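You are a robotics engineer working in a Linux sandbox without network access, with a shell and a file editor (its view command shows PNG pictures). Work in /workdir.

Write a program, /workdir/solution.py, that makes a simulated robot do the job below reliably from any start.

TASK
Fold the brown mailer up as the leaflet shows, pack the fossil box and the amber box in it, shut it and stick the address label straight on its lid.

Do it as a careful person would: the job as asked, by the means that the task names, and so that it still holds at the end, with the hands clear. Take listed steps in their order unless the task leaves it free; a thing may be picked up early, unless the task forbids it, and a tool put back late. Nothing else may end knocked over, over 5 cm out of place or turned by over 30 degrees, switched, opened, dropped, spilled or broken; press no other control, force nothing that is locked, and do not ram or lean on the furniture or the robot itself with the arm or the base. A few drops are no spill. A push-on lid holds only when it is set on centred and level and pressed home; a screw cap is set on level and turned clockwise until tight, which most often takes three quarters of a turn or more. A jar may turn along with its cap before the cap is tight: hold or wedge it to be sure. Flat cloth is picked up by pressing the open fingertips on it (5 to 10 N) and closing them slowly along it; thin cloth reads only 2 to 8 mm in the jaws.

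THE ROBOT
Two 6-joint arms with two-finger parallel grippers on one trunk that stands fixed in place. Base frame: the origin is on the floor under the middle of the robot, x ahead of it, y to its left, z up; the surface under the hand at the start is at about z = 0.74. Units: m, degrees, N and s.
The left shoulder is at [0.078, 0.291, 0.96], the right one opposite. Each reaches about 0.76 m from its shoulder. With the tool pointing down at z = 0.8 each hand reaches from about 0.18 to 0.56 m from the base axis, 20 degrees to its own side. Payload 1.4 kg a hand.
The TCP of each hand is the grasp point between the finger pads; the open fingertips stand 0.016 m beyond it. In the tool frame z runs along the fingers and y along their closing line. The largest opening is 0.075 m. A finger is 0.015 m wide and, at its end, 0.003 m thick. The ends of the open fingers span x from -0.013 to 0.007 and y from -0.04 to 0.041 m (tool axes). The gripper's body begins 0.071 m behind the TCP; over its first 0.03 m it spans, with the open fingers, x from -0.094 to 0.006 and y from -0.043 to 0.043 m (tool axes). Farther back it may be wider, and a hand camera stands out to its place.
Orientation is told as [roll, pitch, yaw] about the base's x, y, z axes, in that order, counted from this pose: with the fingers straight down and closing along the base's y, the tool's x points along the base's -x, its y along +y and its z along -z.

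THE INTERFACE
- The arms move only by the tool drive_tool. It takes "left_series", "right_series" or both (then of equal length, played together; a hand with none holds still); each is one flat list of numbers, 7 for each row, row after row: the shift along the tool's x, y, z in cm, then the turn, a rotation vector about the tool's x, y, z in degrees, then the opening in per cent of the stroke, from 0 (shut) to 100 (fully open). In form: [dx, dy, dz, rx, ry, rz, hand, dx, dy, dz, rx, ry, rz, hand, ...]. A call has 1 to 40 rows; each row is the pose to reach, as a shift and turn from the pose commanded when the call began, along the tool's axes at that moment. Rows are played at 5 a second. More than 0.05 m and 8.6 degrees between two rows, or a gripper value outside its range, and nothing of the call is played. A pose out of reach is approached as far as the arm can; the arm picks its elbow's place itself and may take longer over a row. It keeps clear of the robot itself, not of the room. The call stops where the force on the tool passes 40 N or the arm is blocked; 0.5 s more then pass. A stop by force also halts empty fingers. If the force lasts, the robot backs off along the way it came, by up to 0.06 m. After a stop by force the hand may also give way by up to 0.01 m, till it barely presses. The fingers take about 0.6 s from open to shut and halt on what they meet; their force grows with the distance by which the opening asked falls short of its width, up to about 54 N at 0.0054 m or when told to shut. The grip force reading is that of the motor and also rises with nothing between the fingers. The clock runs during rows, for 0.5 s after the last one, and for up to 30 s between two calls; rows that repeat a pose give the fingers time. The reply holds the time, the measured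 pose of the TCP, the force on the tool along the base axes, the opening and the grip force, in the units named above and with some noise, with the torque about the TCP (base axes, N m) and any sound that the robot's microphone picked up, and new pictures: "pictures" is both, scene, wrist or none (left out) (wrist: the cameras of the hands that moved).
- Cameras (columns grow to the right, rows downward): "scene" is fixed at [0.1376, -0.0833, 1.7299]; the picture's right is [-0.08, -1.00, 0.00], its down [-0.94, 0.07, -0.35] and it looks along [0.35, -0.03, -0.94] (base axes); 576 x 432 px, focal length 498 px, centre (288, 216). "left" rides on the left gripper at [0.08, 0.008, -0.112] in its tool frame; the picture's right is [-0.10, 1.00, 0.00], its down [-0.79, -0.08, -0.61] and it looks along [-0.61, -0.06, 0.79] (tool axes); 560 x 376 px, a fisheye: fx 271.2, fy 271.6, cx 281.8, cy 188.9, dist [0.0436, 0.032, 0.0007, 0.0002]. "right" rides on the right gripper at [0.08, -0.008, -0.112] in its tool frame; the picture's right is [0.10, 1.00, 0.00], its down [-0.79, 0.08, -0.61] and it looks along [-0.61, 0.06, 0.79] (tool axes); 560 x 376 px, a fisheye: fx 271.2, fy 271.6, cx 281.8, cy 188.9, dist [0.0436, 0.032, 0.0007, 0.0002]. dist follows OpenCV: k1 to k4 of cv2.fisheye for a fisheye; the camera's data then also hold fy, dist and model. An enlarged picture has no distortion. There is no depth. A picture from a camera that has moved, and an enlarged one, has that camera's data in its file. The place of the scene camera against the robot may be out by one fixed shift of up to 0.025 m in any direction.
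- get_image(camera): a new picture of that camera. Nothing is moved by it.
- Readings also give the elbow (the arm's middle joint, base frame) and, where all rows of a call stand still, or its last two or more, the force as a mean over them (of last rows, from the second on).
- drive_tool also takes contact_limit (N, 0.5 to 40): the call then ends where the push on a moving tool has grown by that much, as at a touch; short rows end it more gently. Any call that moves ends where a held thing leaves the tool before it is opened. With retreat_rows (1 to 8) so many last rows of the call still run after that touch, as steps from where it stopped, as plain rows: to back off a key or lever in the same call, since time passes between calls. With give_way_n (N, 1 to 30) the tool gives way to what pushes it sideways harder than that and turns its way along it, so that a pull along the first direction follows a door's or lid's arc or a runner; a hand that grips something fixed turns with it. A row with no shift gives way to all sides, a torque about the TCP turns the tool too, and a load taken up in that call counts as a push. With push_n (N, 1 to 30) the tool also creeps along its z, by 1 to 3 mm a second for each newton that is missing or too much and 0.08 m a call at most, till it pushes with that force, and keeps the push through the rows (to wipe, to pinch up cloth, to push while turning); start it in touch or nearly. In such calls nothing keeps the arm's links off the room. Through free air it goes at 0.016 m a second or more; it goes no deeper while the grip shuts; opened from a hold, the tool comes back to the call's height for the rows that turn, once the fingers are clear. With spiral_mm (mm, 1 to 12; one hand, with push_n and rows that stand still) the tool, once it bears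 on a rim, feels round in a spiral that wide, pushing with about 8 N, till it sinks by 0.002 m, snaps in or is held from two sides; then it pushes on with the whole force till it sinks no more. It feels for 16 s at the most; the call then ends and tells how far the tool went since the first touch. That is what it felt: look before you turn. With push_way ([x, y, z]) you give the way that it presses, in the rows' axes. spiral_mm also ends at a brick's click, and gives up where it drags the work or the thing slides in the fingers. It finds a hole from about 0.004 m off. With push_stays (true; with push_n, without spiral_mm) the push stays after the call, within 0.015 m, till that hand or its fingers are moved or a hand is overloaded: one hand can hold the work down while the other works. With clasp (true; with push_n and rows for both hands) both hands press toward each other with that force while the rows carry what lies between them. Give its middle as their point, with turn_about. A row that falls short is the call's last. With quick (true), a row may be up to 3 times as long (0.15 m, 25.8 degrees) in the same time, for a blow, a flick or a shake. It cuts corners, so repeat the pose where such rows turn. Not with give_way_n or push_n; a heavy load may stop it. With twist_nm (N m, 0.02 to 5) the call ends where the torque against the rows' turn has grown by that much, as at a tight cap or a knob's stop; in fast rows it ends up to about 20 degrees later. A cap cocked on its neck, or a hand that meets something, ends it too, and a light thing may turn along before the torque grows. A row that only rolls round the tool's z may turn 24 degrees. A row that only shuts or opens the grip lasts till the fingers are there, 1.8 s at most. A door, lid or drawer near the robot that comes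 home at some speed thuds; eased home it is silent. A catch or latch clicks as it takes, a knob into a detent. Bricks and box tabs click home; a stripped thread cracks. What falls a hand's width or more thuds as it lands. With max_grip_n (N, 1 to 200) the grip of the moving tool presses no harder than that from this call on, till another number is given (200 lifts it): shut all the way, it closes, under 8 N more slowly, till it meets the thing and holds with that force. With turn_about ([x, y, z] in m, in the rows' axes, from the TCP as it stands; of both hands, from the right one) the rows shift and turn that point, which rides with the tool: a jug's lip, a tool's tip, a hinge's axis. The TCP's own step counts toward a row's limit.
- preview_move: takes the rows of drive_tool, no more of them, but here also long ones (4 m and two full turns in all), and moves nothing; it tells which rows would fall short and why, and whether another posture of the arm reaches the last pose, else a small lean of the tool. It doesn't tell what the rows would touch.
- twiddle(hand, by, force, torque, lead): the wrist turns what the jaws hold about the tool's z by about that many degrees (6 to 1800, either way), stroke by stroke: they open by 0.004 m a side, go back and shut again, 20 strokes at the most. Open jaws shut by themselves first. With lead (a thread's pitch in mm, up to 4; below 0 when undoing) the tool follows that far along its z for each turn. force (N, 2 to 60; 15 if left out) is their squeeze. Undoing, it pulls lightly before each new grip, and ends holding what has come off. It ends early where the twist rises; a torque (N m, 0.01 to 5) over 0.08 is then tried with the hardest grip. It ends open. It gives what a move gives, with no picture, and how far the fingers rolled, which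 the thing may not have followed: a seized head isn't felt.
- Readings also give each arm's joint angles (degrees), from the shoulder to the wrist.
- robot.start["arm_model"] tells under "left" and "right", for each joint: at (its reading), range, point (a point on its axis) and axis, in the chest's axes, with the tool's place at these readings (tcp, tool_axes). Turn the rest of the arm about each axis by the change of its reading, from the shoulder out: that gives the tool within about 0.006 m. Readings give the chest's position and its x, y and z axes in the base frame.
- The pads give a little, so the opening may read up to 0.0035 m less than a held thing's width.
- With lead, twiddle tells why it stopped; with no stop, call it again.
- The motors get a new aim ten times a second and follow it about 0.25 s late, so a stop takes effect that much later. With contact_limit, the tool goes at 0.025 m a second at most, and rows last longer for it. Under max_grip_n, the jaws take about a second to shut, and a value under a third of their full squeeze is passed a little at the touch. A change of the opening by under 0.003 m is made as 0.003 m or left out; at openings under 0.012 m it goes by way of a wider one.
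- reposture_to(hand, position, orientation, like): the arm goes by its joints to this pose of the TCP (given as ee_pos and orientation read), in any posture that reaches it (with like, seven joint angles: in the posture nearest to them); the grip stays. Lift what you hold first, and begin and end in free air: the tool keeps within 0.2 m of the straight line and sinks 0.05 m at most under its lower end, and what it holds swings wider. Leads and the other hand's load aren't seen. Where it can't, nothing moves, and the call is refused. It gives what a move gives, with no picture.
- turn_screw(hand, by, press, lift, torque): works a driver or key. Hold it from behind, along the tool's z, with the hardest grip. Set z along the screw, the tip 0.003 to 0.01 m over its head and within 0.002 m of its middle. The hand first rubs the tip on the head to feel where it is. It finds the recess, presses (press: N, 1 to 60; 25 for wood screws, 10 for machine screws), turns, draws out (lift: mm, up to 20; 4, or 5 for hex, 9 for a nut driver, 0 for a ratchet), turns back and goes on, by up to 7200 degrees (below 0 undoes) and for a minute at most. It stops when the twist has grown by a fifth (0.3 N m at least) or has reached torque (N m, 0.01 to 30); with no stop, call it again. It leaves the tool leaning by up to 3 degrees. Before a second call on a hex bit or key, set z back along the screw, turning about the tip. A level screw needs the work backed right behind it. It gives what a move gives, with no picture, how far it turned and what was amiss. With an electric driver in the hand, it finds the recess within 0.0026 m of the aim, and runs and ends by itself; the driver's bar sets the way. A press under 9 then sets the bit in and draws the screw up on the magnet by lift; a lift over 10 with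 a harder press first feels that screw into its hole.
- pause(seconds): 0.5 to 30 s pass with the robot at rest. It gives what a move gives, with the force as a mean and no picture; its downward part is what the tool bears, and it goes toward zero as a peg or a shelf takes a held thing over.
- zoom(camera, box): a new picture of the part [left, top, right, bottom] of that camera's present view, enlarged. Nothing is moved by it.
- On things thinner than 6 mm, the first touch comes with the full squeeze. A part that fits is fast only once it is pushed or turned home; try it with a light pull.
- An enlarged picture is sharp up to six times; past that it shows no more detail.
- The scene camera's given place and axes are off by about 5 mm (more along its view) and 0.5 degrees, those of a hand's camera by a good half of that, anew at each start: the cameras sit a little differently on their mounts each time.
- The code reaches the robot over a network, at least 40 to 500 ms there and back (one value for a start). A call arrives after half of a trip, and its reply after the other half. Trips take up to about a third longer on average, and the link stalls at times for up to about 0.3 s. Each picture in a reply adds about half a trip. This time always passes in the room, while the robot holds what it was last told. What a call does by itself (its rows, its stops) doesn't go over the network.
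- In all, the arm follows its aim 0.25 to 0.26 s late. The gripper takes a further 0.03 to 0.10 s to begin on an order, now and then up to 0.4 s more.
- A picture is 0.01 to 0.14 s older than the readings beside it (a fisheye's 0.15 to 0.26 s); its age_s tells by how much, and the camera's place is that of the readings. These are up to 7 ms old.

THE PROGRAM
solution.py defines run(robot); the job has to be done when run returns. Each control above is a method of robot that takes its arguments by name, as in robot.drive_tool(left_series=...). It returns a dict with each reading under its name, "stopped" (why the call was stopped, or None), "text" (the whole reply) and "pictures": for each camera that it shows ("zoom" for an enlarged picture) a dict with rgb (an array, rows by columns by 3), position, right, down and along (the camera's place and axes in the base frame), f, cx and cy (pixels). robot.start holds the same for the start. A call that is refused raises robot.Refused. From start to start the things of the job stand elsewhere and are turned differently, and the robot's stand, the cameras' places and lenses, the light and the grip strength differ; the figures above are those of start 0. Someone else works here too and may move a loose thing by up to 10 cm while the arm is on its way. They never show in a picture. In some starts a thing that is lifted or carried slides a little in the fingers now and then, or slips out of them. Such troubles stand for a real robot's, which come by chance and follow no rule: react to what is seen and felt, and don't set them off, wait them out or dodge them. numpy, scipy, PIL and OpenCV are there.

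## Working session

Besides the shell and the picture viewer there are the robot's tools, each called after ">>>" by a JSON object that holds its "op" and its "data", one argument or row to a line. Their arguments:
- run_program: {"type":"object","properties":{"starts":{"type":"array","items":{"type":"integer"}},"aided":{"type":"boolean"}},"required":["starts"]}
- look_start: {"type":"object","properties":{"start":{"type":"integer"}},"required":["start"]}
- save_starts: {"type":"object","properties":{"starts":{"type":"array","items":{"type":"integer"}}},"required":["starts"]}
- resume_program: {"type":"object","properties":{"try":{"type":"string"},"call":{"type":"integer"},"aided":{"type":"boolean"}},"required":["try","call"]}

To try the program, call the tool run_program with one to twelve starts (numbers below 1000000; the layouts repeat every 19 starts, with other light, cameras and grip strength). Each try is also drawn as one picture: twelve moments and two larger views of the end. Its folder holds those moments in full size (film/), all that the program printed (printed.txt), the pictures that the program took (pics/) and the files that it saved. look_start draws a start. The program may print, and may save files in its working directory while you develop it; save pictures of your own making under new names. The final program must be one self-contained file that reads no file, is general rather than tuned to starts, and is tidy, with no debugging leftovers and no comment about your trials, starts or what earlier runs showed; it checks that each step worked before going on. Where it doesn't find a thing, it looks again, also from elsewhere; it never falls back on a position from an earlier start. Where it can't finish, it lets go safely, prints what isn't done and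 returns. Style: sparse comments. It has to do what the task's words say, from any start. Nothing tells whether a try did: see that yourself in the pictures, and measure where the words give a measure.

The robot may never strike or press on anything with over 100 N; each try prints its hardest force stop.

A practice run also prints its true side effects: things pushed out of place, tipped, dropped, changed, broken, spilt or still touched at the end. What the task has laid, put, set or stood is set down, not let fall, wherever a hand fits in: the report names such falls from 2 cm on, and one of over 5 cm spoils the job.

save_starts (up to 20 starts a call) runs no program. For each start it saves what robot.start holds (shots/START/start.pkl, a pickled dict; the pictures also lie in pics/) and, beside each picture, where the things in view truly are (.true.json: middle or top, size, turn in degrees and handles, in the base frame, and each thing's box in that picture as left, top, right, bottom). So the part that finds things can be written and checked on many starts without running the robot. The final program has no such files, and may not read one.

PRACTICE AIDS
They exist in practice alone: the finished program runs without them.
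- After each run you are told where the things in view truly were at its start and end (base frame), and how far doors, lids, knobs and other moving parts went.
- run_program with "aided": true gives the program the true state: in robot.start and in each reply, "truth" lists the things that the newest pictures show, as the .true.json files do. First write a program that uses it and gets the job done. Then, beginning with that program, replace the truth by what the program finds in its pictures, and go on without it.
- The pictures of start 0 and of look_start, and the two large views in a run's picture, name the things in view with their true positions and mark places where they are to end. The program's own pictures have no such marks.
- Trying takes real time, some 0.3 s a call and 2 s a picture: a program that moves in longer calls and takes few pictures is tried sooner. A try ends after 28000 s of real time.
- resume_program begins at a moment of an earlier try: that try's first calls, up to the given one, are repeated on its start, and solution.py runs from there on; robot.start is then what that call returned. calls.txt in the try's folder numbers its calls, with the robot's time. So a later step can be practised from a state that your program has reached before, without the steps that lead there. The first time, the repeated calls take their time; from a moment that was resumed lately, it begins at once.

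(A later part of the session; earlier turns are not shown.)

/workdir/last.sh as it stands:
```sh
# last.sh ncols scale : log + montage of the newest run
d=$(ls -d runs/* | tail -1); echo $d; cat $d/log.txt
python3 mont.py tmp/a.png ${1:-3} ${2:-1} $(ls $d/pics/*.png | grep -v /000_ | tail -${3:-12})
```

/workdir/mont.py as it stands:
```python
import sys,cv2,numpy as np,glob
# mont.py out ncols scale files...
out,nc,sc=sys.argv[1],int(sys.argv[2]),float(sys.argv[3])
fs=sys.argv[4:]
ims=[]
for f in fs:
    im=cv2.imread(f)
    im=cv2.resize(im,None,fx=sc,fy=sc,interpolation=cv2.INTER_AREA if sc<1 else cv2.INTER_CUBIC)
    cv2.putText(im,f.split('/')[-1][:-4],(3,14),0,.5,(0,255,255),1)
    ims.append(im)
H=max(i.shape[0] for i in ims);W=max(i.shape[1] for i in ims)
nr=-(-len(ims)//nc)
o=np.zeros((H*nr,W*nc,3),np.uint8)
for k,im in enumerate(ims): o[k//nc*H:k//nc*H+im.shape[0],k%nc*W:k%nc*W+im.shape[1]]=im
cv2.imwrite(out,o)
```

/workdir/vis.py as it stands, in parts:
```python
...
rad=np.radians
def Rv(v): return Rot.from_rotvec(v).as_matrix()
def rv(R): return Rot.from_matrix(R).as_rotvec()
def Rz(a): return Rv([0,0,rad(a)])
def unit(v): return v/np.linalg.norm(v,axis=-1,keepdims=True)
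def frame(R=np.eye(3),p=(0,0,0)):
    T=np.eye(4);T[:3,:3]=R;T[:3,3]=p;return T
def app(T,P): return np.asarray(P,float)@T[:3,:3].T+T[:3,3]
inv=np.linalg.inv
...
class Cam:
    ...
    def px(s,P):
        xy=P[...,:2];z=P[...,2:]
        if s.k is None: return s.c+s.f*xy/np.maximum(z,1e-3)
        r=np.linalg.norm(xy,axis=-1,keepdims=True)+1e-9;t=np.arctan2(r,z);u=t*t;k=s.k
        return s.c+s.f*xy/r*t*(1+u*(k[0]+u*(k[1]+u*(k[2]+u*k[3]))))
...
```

```bash
cd /workdir
cat > lib2.py <<'E'
import pickle
np.set_printoptions(precision=1,suppress=True,linewidth=200)
R0=np.diag([-1.,1,-1])
def Rx(a): return Rv([rad(a),0,0])
def Ry(a): return Rv([0,rad(a),0])
def rpy2R(o): return Rot.from_euler('xyz',o,degrees=True).as_matrix()@R0
def ori(yaw,pitch=0,roll=0): return Rz(yaw)@Rx(roll)@Ry(-pitch)@R0
JI=[0,1,3,4,5,6]
STIFF=np.array([80,80,80,10,10,10.])
class Kin:
    def __init__(s,m):
        chest=np.array([0,0,960.])
        s.at=rad(m['at'])[JI]; s.lim=rad(m['range'])[JI]
        s.pt=np.array(m['point'])[JI]*1000+chest; s.ax=unit(np.array(m['axis'])[JI])
        U,_,V=np.linalg.svd(np.array(m['tool_axes']).T); s.T=frame(U@V,np.array(m['tcp'])*1000+chest)
    def fk(s,q):
        R=np.eye(3);t=np.zeros(3);P=[];A=[]
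        for pt,ax,Ri in zip(s.pt,s.ax,Rv(s.ax*(q-s.at)[:,None])):
            P.append(R@pt+t);A.append(R@ax);t=t+R@(pt-Ri@pt);R=R@Ri
        return frame(R,t)@s.T,np.array(P),np.array(A)
    def ik(s,T,q):
        q=q.copy()
        for it in range(60):
            T0,P,A=s.fk(q);J=np.vstack([np.cross(A,T0[:3,3]-P).T,A.T*200])
            e=np.r_[T[:3,3]-T0[:3,3],rv(T[:3,:3]@T0[:3,:3].T)*200]
            if np.abs(e).max()<.01:break
            d=np.linalg.solve(J.T@J+10*np.eye(6),J.T@e); q+=d*min(1,.4/np.abs(d).max())
        return q,np.linalg.norm(e)<.5 and np.minimum(q-s.lim[:,0],s.lim[:,1]-q).min()>.02
def tipoff(g,side): return np.array([-2,side*g/2,16.])
class P:
    def __init__(s,p,R,g=0,side=0,F=(0,0,0)): s.p=np.array(p,float);s.R=R;s.g=g;s.side=side;s.F=np.array(F,float)
    def T(s): return frame(s.R,s.p-s.R@tipoff(s.g,s.side))
    def moved(s,M): return P(app(M,s.p),M[:3,:3]@s.R,s.g,s.side,M[:3,:3]@s.F)
    def on(s,side): return P(app(s.T(),tipoff(s.g,side)),s.R,s.g,side,s.F)
    def to(s,o,t): return P(s.p+(o.p-s.p)*t,s.R@Rv(rv(s.R.T@o.R)*t),s.g+(o.g-s.g)*t,o.side,s.F+(o.F-s.F)*t)
class Arm:
    def __init__(s,h,r):
        s.h=h;s.K=Kin(r['arm_model'][h]);s.read(r);s.cmd=s.T;s.qd=s.q;s.dir=np.zeros(6)
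        s.goal=P(app(s.T,tipoff(0,0)),s.T[:3,:3],round(s.w,0));s.lag=rad([.28,.85,.65,.55,.45,.45])
    def read(s,r):
        h=s.h;s.T=frame(rpy2R(r[h+'_orientation']),np.array(r[h+'_ee_pos'])*1000);s.w=r[h+'_gripper_width']*1000
        s.q=s.K.ik(s.T,rad(r[h+'_joint angles'])[JI])[0];s.F=np.array(r[h+'_force']);s.Mo=np.array(r[h+'_moment'])
    def aim(s,w):
        q,ok=s.K.ik(w.T(),s.qd);s.dir=np.clip(s.dir+(q-s.qd)/rad(.1),-1,1);s.qd=q;s.goal=w
        _,Pt,A=s.K.fk(q);s.qc=q+s.dir*s.lag+np.cross(A,w.p-Pt)@w.F/1000/STIFF
        return s.K.fk(s.qc)[0],ok
class B:
    def __init__(s,robot):
        s.r=robot; s.last=robot.start; s.log=open('log.txt','w'); s.rec=[]
        s.A={h:Arm(h,s.last) for h in('left','right')}
        s.sc=Cam(s.last['pictures']['scene']); s.T={}; s.truth(s.last)
        m=s.T['brown mailer']; s.M=frame(Rz(m['yaw']+90),[m['centre'][0]*1000,m['centre'][1]*1000,740])
    def p(s,*a): print(*a,file=s.log,flush=True)
    def truth(s,r):
        t=r.get('truth',[]); t=t['things'] if isinstance(t,dict) else t
        s.now={x['name']:x for x in t}; s.T.update(s.now)
    def angles(s):
        m=s.now.get('brown mailer',{})
        s.p('   t',s.last['clock'],m.get('centre'),m.get('yaw'),m.get('tilt'),{k[13:]:x['now'] for k,x in s.now.items() if abs(x.get('now',0))>.5})
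    def zoom(s,Pt=(0,0,30),w=200):
        u=s.sc.px(app(inv(s.sc.T)@s.M,Pt)); u=np.clip(u,[w/2,w*3/8],[576-w/2,432-w*3/8])
        r=s.r.zoom(camera='scene',box=[float(u[0]-w/2),float(u[1]-w*3/8),float(u[0]+w/2),float(u[1]+w*3/8)]); s.truth(r); s.angles(); return r
    def pic(s,c):
        r=s.r.get_image(camera=c); s.truth(r); s.angles(); return r
    def tip(s,h): a=s.A[h]; return app(inv(s.M)@a.T,tipoff(a.w,a.goal.side))
    def go(s,step=30,hold=0,left=None,right=None,tag='',**kw):
        T={h:[w.moved(s.M) for w in(t if isinstance(t,list) else [t])] for h,t in(('left',left),('right',right)) if t is not None}
        rows={h:[] for h in T}; cur={h:s.A[h].goal for h in T}
        for k in range(len(next(iter(T.values())))):
            n=1
            for h in T:
                w=T[h][k];c=cur[h]=cur[h].on(w.side)
                n=max(n,np.linalg.norm(w.p-c.p)/step,np.degrees(np.linalg.norm(rv(c.R.T@w.R)))/5.5,np.linalg.norm(w.F-c.F)/2.5,np.linalg.norm(w.T()[:3,3]-c.T()[:3,3])/32)
            n=int(np.ceil(n))
            for h in T: rows[h]+=[cur[h].to(T[h][k],i/n) for i in range(1,n+1)]; cur[h]=T[h][k]
        for h in T: rows[h]+=rows[h][-1:]*hold
        for i in range(0,len(rows[h]),40):
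            a={}
            for h in T:
                A=s.A[h];C=inv(A.cmd);L=a[h+'_series']=[]
                for w in rows[h][i:i+40]:
                    A.cmd,ok=A.aim(w);D=C@A.cmd
                    if not ok:s.p('!!IK',h,tag,np.degrees(A.qd))
                    L+=[float(x) for x in(*D[:3,3]/10,*np.degrees(rv(D[:3,:3])),np.clip(w.g/.75,0,100))]
            s.last=s.r.drive_tool(**a,**kw)
            for A in s.A.values():A.read(s.last)
            ex=[l for l in s.last['text'].split('\n') if not l.startswith(('left_','right_','clock','chest','left joints','right joints','truth'))]
            if ex: s.p('   TEXT',str(ex)[:400])
        for h in T:
            A=s.A[h];Mi=inv(s.M);w=A.goal.moved(Mi)
            s.rec.append((h,A.qc,A.qd,A.q,A.dir,A.F,A.Mo,A.goal.F))
            s.p(tag,h[0],'t',s.last['clock'],'want',w.p,'err',s.tip(h)-w.p,'rot',np.degrees(Mi[:3,:3]@rv(A.T[:3,:3]@A.goal.R.T)),'F',Mi[:3,:3]@A.F,'w',round(A.w,1),s.last['stopped'] or '')
        if 'pictures' in kw: s.truth(s.last); s.angles()
        return s.last
E
cat vis.py lib2.py > solution.py; cat >> solution.py <<'E'
def run(robot):
    b=B(robot)
    RL=ori(-80,35); RR=ori(90,10,-5)
    b.go(left=P([20,200,180],ori(-30,10),0),right=P([-130,-120,150],ori(45,0),75))
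    b.go(left=P([30,60,60],RL,0),right=P([-135,-50,50],RR,75,1))
    for p in([-135,-50,30],[-120,-50,30],[-120,-35,30],[-135,-35,30],[-135,-50,30],[-135,-50,40],[-125,-50,20]): b.go(right=P(p,RR,75,1),step=4)
    b.go(left=P([30,60,10],RL,0),right=P([-122,-50,4],RR,75,1),step=6)
    b.go(left=P([30,60,10],RL,0,F=[0,0,-8]),right=P([-122,-50,3],RR,75,1,F=[0,0,-2]))
    z=b.tip('right')[2]
    for x in(-116,-110,-106): b.go(right=P([x,-50,z],RR,75,1,F=[3,0,-1.5]),step=2)
    robot.zoom(camera='right',box=[280,120,420,214]); x=b.tip('right')[0]
    for a in(10,20,30,45):
        b.go(right=P([x+58-56*np.cos(rad(a)),-50,z+56*np.sin(rad(a))],RR,75,1,F=[3,0,0]),step=3,pictures='wrist')
    b.go(right=P([-130,-50,30],RR,75,1),step=10,pictures='wrist')
    robot.pause(seconds=10); b.zoom()
    pickle.dump(b.rec,open('rec.pkl','wb'))
E
```

```text
(no output)
```

>>> {"op": "run_program", "data": {
  "starts": [18],
  "aided": true
}}

```text
start 18: the program ran to its end; ended at 41 s after 22 calls; force stops 0; side effects: swap box is still touched; picture: runs/010_start18/film.png
truly, at the start (base frame, m): brown mailer middle [0.463, -0.018, 0.741], turned -79.0 degrees; fossil box middle [0.625, 0.304, 0.753], turned -72.0 degrees; brown mailer inside top [0.467, -0.017, 0.743], turned -79.0 degrees; amber box middle [0.534, 0.275, 0.753], turned -72.0 degrees; address label middle [0.51, -0.305, 0.815], turned -104.0 degrees; brown mailer front wall middle [0.381, -0.034, 0.741], turned to 0.0 degrees (shut 90.0, open 0.0); brown mailer right front ear middle [0.402, -0.138, 0.741], turned to -0.0 degrees (shut 90.0, open 0.0); brown mailer left front ear middle [0.362, 0.071, 0.741], turned to -0.0 degrees (shut 90.0, open 0.0); brown mailer right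 outer wall middle [0.484, -0.132, 0.741], turned to -0.0 degrees (shut 90.0, open 0.0); brown mailer right wall top middle [0.49, -0.164, 0.741], turned to 0.0 degrees (shut 90.0, open 0.0); brown mailer right inner wall middle [0.497, -0.196, 0.741], turned to 0.0 degrees (shut 90.0, open 0.0); brown mailer left outer wall middle [0.441, 0.095, 0.741], turned to -0.0 degrees (shut 90.0, open 0.0); brown mailer left wall top middle [0.435, 0.128, 0.741], turned to 0.0 degrees (shut 90.0, open 0.0); brown mailer back wall middle [0.545, -0.002, 0.741], turned to -0.0 degrees (shut 90.0, open 0.0); brown mailer right back ear middle [0.563, -0.107, 0.741], turned to 0.0 degrees (shut 90.0, open 0.0); brown mailer left inner wall middle [0.429, 0.159, 0.741], turned to 0.0 degrees (shut 90.0, open 0.0)
truly, at the end (base frame, m): brown mailer middle [0.471, -0.019, 0.741], turned -74.0 degrees; fossil box middle [0.625, 0.304, 0.753], turned -72.0 degrees; brown mailer inside top [0.475, -0.018, 0.743], turned -74.0 degrees; amber box middle [0.534, 0.275, 0.753], turned -72.0 degrees; address label middle [0.51, -0.305, 0.815], turned -104.0 degrees; brown mailer left outer wall middle [0.439, 0.092, 0.742], turned to 0.0 degrees (shut 90.0, open 0.0); brown mailer left back ear middle [0.521, 0.105, 0.742], turned to 0.0 degrees (shut 90.0, open 0.0); brown mailer right front ear middle [0.421, -0.144, 0.742], turned to 0.0 degrees (shut 90.0, open 0.0); brown mailer front wall middle [0.391, -0.042, 0.742], turned to 0.4 degrees (shut 90.0, open 0.0); brown mailer left wall top middle [0.43, 0.123, 0.742], turned to -0.0 degrees (shut 90.0, open 0.0); brown mailer back wall middle [0.552, 0.004, 0.741], turned to 0.0 degrees (shut 90.0, open 0.0); brown mailer left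 inner wall middle [0.422, 0.154, 0.742], turned to -0.0 degrees (shut 90.0, open 0.0); brown mailer left front ear middle [0.363, 0.06, 0.742], turned to 0.0 degrees (shut 90.0, open 0.0); brown mailer right outer wall middle [0.503, -0.13, 0.742], turned to -0.0 degrees (shut 90.0, open 0.0); brown mailer left lid wing middle [0.604, 0.119, 0.742], turned to 0.0 degrees (shut 90.0, open 0.0); brown mailer right wall top middle [0.512, -0.162, 0.742], turned to 0.0 degrees (shut 90.0, open 0.0)
truly, parts that move: brown mailer front wall turns from 90 (shut) to 0 (open) degrees: 0 at the start, 0 to 0.4 on the way, 0.4 at the end; brown mailer right front ear turns from 90 (shut) to 0 (open) degrees: -0 at the start, -0 to -0 on the way, 0 at the end; brown mailer left front ear turns from 90 (shut) to 0 (open) degrees: -0 at the start, -0 to -0 on the way, 0 at the end; brown mailer right outer wall turns from 90 (shut) to 0 (open) degrees: -0 at the start, -0 to -0 on the way, -0 at the end; brown mailer right wall top turns from 90 (shut) to 0 (open) degrees: 0 at the start, 0 to 0 on the way, 0 at the end; brown mailer right inner wall turns from 90 (shut) to 0 (open) degrees: 0 at the start, 0 to 0 on the way, 0 at the end; brown mailer left outer wall turns from 90 (shut) to 0 (open) degrees: -0 at the start, -0 to -0 on the way, 0 at the end; brown mailer left wall top turns from 90 (shut) to 0 (open) degrees: 0 at the start, 0 to 0 on the way, -0 at the end
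```

```bash
cd /workdir; bash last.sh 4 .7 9
```

```text
runs/010_start18
 l t 3.0 want [ 20. 200. 180.] err [-0.6 -2.4  0.1] rot [-0. -0. -0.] F [-1.7  1.  -1.4] w 0.0 
 r t 3.0 want [-130. -120.  150.] err [-0.4 -0.8 -2.2] rot [-0.3  0.  -0.1] F [0.4 0.2 0.8] w 75.1 
 l t 5.8 want [30. 60. 60.] err [-0.7 -0.9 -1.9] rot [ 0.  -0.  -0.2] F [ 1.2 -0.4 -0.1] w 0.0 
 r t 5.8 want [-135.  -50.   50.] err [-3.  -1.2 -0.8] rot [-0.5  0.6 -0.2] F [1.9 0.9 0. ] w 75.1 
 r t 7.4 want [-135.  -50.   30.] err [-1.5  0.  -0.9] rot [-0.3  0.3 -0. ] F [0.2 0.1 0.5] w 75.1 
 r t 8.8 want [-120.  -50.   30.] err [-1.4  1.4 -1. ] rot [0.  0.2 0.3] F [-1.8 -0.2  0.1] w 75.1 
 r t 10.1 want [-120.  -35.   30.] err [-3.1 -0.4 -0.5] rot [-0.2  0.3 -0. ] F [-0.6 -0.8 -0.1] w 75.1 
 r t 11.5 want [-135.  -35.   30.] err [-1.3 -0.5 -0.9] rot [-0.2  0.3 -0.1] F [ 0.3  0.  -0.1] w 75.1 
 r t 12.9 want [-135.  -50.   30.] err [-1.7  0.4 -0.9] rot [0.1 0.3 0.1] F [ 0.6  0.4 -0.6] w 75.1 
 r t 14.1 want [-135.  -50.   40.] err [-0.7  0.1  0.8] rot [0.  0.4 0.1] F [-0.3  0.8  0.2] w 75.1 
 r t 15.8 want [-125.  -50.   20.] err [ 1.8  0.1 -0.7] rot [ 0.1 -0.  -0.1] F [-1.3 -0.   0. ] w 75.1 
 l t 18.2 want [30. 60. 10.] err [-3.8 -0.7  1.8] rot [-0.   0.2 -0.3] F [-0.1  0.1  3. ] w 0.0 
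 r t 18.2 want [-122.  -50.    4.] err [2.1 0.7 1.1] rot [ 0.1 -0.2 -0.1] F [-0.9  0.4  0.1] w 75.1 
 l t 19.6 want [30. 60. 10.] err [-4.8 -0.2 -0.6] rot [ 0.2  0.4 -0.3] F [ 1.1  1.  10.1] w 0.0 
 r t 19.6 want [-122.  -50.    3.] err [ 3.6  0.5 -1.1] rot [ 0.4 -0.4  0.1] F [0.6 0.8 3.2] w 75.1 
 r t 20.9 want [-116.   -50.     1.9] err [ 2.7 -0.2  0.2] rot [-0.1 -0.5  0.1] F [-3.2 -1.7 -0.8] w 75.1 
 r t 22.1 want [-110.   -50.     1.9] err [-0.7 -2.3 -0. ] rot [-0.2  0.3  0.1] F [-1.3 -0.   2.1] w 75.1 
 r t 23.3 want [-106.   -50.     1.9] err [-3.  -3.5 -0.4] rot [-0.4  0.6  0. ] F [-4.5 -1.   1.1] w 75.1 
 r t 24.7 want [-106.1  -50.    11.6] err [20.8  3.7  5.3] rot [ 0.9 -3.6  0.1] F [0.1 0.5 0.1] w 75.1 
   t 24.7 [0.471, -0.019, 0.741] -74.0 0 {}
 r t 26.1 want [-103.6  -50.    21. ] err [26.2  5.6  4. ] rot [ 1.5 -4.9  0.2] F [-0.9 -0.1 -0.6] w 75.1 
   t 26.1 [0.471, -0.019, 0.741] -74.0 0 {}
 r t 27.5 want [-99.5 -50.   29.9] err [24.1  6.3  4.2] rot [ 1.5 -5.   0.2] F [-0.2  1.1 -1. ] w 75.1 
   t 27.5 [0.471, -0.019, 0.741] -74.0 0 {}
 r t 29.2 want [-90.6 -50.   41.5] err [25.6  5.7  4.7] rot [ 1.3 -5.1  0.5] F [-0.9 -0.1 -0.1] w 75.1 
   t 29.2 [0.471, -0.019, 0.741] -74.0 0 {}
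 r t 30.8 want [-130.  -50.   30.] err [ 1.5 -1.6 -0.6] rot [-0.4 -0.2 -0.1] F [ 2.2  0.8 -1.5] w 75.1 
   t 30.8 [0.471, -0.019, 0.741] -74.0 0 {}
   t 30.8 [0.471, -0.019, 0.741] -74.0 0 {}
```

View /workdir/tmp/a.png

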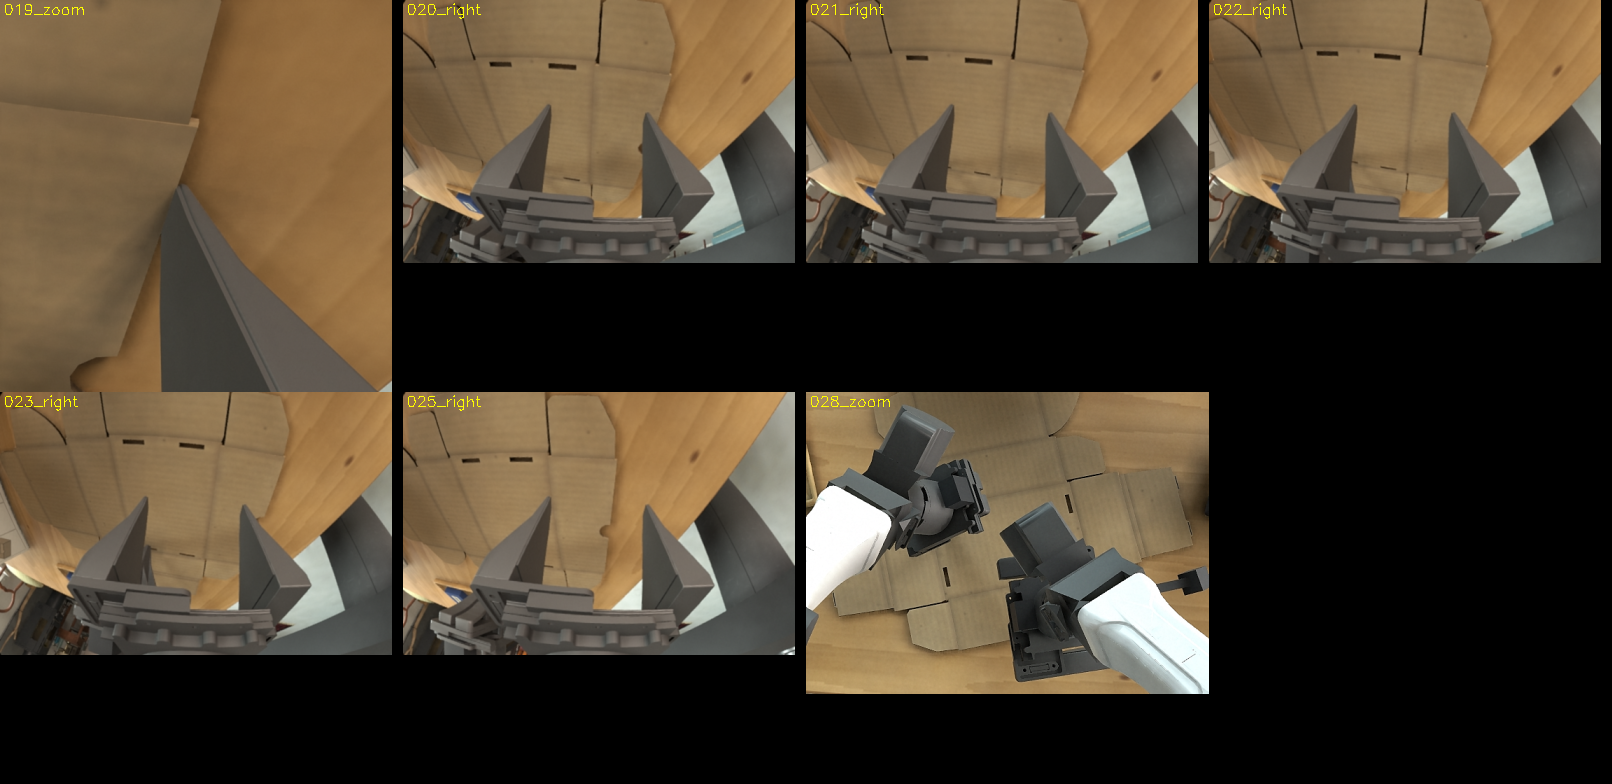

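```bash
cd /workdir && ls && cat vis.py
```

```text
kin.py
last.sh
lib0.py
lib1.py
lib2.py
mont.py
pics
runs
shots
solution.py
start0
tmp
vis.py
import numpy as np, cv2
from scipy.spatial.transform import Rotation as Rot
rad=np.radians
def Rv(v): return Rot.from_rotvec(v).as_matrix()
def rv(R): return Rot.from_matrix(R).as_rotvec()
def Rz(a): return Rv([0,0,rad(a)])
def unit(v): return v/np.linalg.norm(v,axis=-1,keepdims=True)
def frame(R=np.eye(3),p=(0,0,0)):
    T=np.eye(4);T[:3,:3]=R;T[:3,3]=p;return T
def app(T,P): return np.asarray(P,float)@T[:3,:3].T+T[:3,3]
inv=np.linalg.inv
CARD=2.8
def _panels():
    def sym(h): return h+[(x,-y) for x,y in h[::-1]]
    notch=[(-112.6+10*np.sin(a),10*np.cos(a)) for a in rad([0,30,60,85])]
    ear=[(56,82.4),(56.4,128.4),(60,132.2),(94.8,132.2),(108.5,107),(110.2,82.4)]
    wing=[(115.5,74.7),(116.5,82),(120,90),(126,98),(135,106.5),(146,114.5),(158.8,122.2),(192.4,122.2),(208.5,74.7)]
    P={'base':(None,0,0,sym([(-54,85.6),(54,85.6)])),
       'front':('base',0,-54,sym([(-54,82.4),(-112.6,82.4)]+notch)),
       'back':('base',0,54,sym([(54,82.4),(112.9,82.4)])),
       'lid':('back',0,112.9,sym([(112.9,74.7),(216,74.7)])),
       'tuck':('lid',0,216,sym([(216,69.3),(250,69.3),(258,66.5),(265,60),(268.4,50)]))}
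    for s,k in((1,'L'),(-1,'R')):
        m=lambda pts,sx=1:[(sx*x,s*y) for x,y in pts]
        tab=lambda c:[(c+9.5,207.2),(c+8,209.8),(c-8,209.8),(c-9.5,207.2)]
        P['earF'+k]=('front',1,s*82.4,m(ear,-1));P['earB'+k]=('back',1,s*82.4,m(ear))
        P['wing'+k]=('lid',1,s*74.7,m(wing))
        P['outer'+k]=('base',1,s*85.6,m([(-54,85.6),(-55,90),(-55,144.7),(55,144.7),(55,90),(54,85.6)]))
        P['top'+k]=('outer'+k,1,s*144.7,m([(-51,144.7),(51,144.7),(51,151.5),(-51,151.5)]))
        P['inner'+k]=('top'+k,1,s*151.5,m([(-51,151.5),(51,151.5),(48,207.2)]+tab(28)+tab(-28)+[(-48,207.2)]))
    return P
PANELS=_panels(); NAMES=list(PANELS)
SLOTS=[[(x+a*11.1,y+b*2.15) for a,b in((-1,-1),(1,-1),(1,1),(-1,1))] for x in(-28.2,28.2) for y in(-78.7,78.7)]
MAP=np.full((1700,1800),-1,np.int16)
def _cell(P): return (np.asarray(P)[...,:2]+[130,225])*4
for i,n in enumerate(NAMES): cv2.fillPoly(MAP,[np.round((_cell(PANELS[n][3])[:,::-1]-.5)*16).astype('i4')],i,shift=4)
for sl in SLOTS: cv2.fillPoly(MAP,[np.round((_cell(sl)[:,::-1]-.5)*16).astype('i4')],-1,shift=4)
def panel_at(P):
    c=np.clip(np.nan_to_num(_cell(P)),0,[1699,1799]).astype(int); return MAP[c[...,0],c[...,1]]
def fold(ang):
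    T={}
    for n,(par,ax,at,_) in PANELS.items():
        if par is None: T[n]=np.eye(4);continue
        a=rad(ang.get(n,0))*np.sign(at); c,s=np.cos(a),np.sin(a)
        R=np.eye(3);R[ax,ax]=R[2,2]=c;R[2,ax]=s;R[ax,2]=-s
        p=np.array([0,0,CARD/2]);p[ax]=at
        T[n]=T[par]@frame(R,p-R@p)
    return T
def _edges(step=5):
    E=[]
    for i,poly in [(i,PANELS[n][3]) for i,n in enumerate(NAMES)]+[(0,s) for s in SLOTS]:
        poly=np.array(poly,float)
        for a,b in zip(poly,np.roll(poly,-1,0)):
            L=np.linalg.norm(b-a);k=int(round(L/step))
            for t in(np.arange(k)+.5)/max(k,1):
                p=a+(b-a)*t;d=(b-a)/L;n=np.array([d[1],-d[0]])
                if panel_at(p+n*.8)==i:n=-n
                E.append([i,*p,*n,panel_at(p+n*.8),panel_at(p+n*3.2)])
    return np.array(E)
EDGES=_edges()
def cast(T,eye,dirs,skip=None):
    best=np.full(dirs.shape[:-1],np.inf);who=np.full(best.shape,-1)
    for i,n in enumerate(NAMES):
        Ti=inv(T[n]);o=app(Ti,eye);d=dirs@Ti[:3,:3].T
        t=(CARD/2-o[2])/np.where(abs(d[...,2])<1e-9,1e-9,d[...,2])
        ok=(t>0)&(t<best)&(panel_at(o+t[...,None]*d)==i)
        if skip is not None: ok&=skip!=i
        best=np.where(ok,t,best);who[ok]=i
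    return best,who
class Cam:
    def __init__(s,c):
        U,_,V=np.linalg.svd(np.c_[c['right'],c['down'],c['along']])
        s.T=frame(U@V,np.array(c['position'])*1000);s.rgb=c['rgb']
        s.f=np.array([c['f'],c.get('fy',c['f'])]);s.c=np.array([c['cx'],c['cy']])-.5
        s.k=c.get('dist') if c.get('model')=='fisheye' else None
        L=np.log(cv2.GaussianBlur(s.rgb.astype('f4'),(0,0),.7)+4)
        s.feat=np.dstack([L[...,0]-L[...,2],L.mean(2),L[...,0]-L[...,1]])
    def px(s,P):
        xy=P[...,:2];z=P[...,2:]
        if s.k is None: return s.c+s.f*xy/np.maximum(z,1e-3)
        r=np.linalg.norm(xy,axis=-1,keepdims=True)+1e-9;t=np.arctan2(r,z);u=t*t;k=s.k
        return s.c+s.f*xy/r*t*(1+u*(k[0]+u*(k[1]+u*(k[2]+u*k[3]))))
    def ray(s,uv):
        m=(np.asarray(uv,float)-s.c)/s.f
        if s.k is None: return unit(np.concatenate([m,np.ones_like(m[...,:1])],-1))
        r=np.linalg.norm(m,axis=-1,keepdims=True)+1e-9;t=r.copy();k=s.k
        for _ in range(8):u=t*t;t=r/(1+u*(k[0]+u*(k[1]+u*(k[2]+u*k[3]))))
        return np.concatenate([m/r*np.sin(t),np.cos(t)],-1)
    def sample(s,uv,img=None):
        uv=np.clip(uv,-1e4,1e4).astype('f4')
        return cv2.remap(s.feat if img is None else img,uv[...,0],uv[...,1],cv2.INTER_LINEAR,borderMode=cv2.BORDER_REPLICATE)
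    def inside(s,uv,m=2):
        h,w=s.rgb.shape[:2];return (uv[...,0]>m)&(uv[...,0]<w-1-m)&(uv[...,1]>m)&(uv[...,1]<h-1-m)
def flat_edges(eye):
    E=EDGES[(EDGES[:,5]<0)&(EDGES[:,6]<0)]
    n=np.c_[E[:,3:5],0*E[:,0]];P=np.c_[E[:,1:3],0*E[:,0]]
    P[:,2]=np.where(((eye-P)*n).sum(1)>0,0,CARD)
    return P,n,E
def flat_match(cam,C,w):
    P,n,E=flat_edges(inv(C)[:3,3]);t=np.c_[n[:,1],-n[:,0],n[:,2]]
    Pc=app(C,P);uv=cam.px(Pc);d=unit(cam.px(app(C,P+t*.5))-uv);N=np.c_[d[:,1],-d[:,0]]
    N*=np.sign(((cam.px(app(C,P+n*.5))-uv)*N).sum(1))[:,None]
    ok=cam.inside(uv,4)&(Pc[:,2]>20)&(unit(inv(C)[:3,3]-P)[:,2]>.3)
    P,uv,d,N=P[ok],uv[ok],d[ok],N[ok]
    if len(P)<10: return None
    s=np.arange(-w-3,w+3.1,.5)
    prof=np.mean([cam.sample(uv[:,None]+N[:,None]*s[:,None]+d[:,None]*a) for a in(-2,-1,0,1,2)],0)
    ch=prof[...,0];card=np.median(ch[:,0])
    g=(ch[:,4:]-ch[:,:-4])[:,4:-4];lo=ch[:,:-12]
    g=g*(abs(lo-card)<.12)
    k=(g*np.exp(-.5*(s[6:-6]/w)**2)).argmax(1);i=np.arange(len(k));kk=np.clip(k,1,g.shape[1]-2)
    a,b,c=g[i,kk-1],g[i,kk],g[i,kk+1];off=s[6:-6][kk]+.5*np.clip(.5*(a-c)/np.minimum(a-2*b+c,-1e-6),-1,1)
    ok=(b>.025)&(k==kk)
    return P[ok],(uv+N*off[:,None])[ok],N[ok],len(P)
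def twist(x): return frame(Rv(x[3:]/200),x[:3])
def fit_cam(cam,C,ws=(25,18,12,8,5,3,2,2),prior=.02):
    for w in ws:
        m=flat_match(cam,C,w)
        if m is None or len(m[0])<12: return None
        P,uv,N,n=m
        for it in range(4):
            Pc=app(C,P);res=lambda x:((cam.px(app(twist(x),Pc))-uv)*N).sum(1)
            r=res(np.zeros(6));J=np.array([(res(e*.01)-r)/.01 for e in np.eye(6)]).T
            W=1/(1+(r/max(.4,w/5))**2)**2
            H=J.T@(J*W[:,None]);C=twist(-np.linalg.solve(H+np.eye(6)*prior*w,J.T@(W*r)))@C
    return C,(abs(r)<.8).sum(),n,H,(P,uv,N,r)
def draw(cam,C,ang={},sc=2):
    im=cv2.resize(cam.rgb[:,:,::-1],None,fx=sc,fy=sc,interpolation=cv2.INTER_CUBIC)
    T=fold(ang);eye=inv(C)[:3,3]
    for i,n in enumerate(NAMES):
        E=EDGES[EDGES[:,0]==i];z=CARD if app(inv(T[n]),eye)[2]>CARD/2 else 0
        P=app(T[n],np.c_[E[:,1:3],E[:,0]*0+z]);t,_=cast(T,eye,P-eye,np.full(len(P),i))
        for u in cam.px(app(C,P[t>1-3/np.linalg.norm(P-eye,axis=1)])):
            if abs(u).max()<5000: cv2.circle(im,tuple(np.round((u+.5)*sc-.5).astype(int)),1,(255,255,0),-1)
    return im
```

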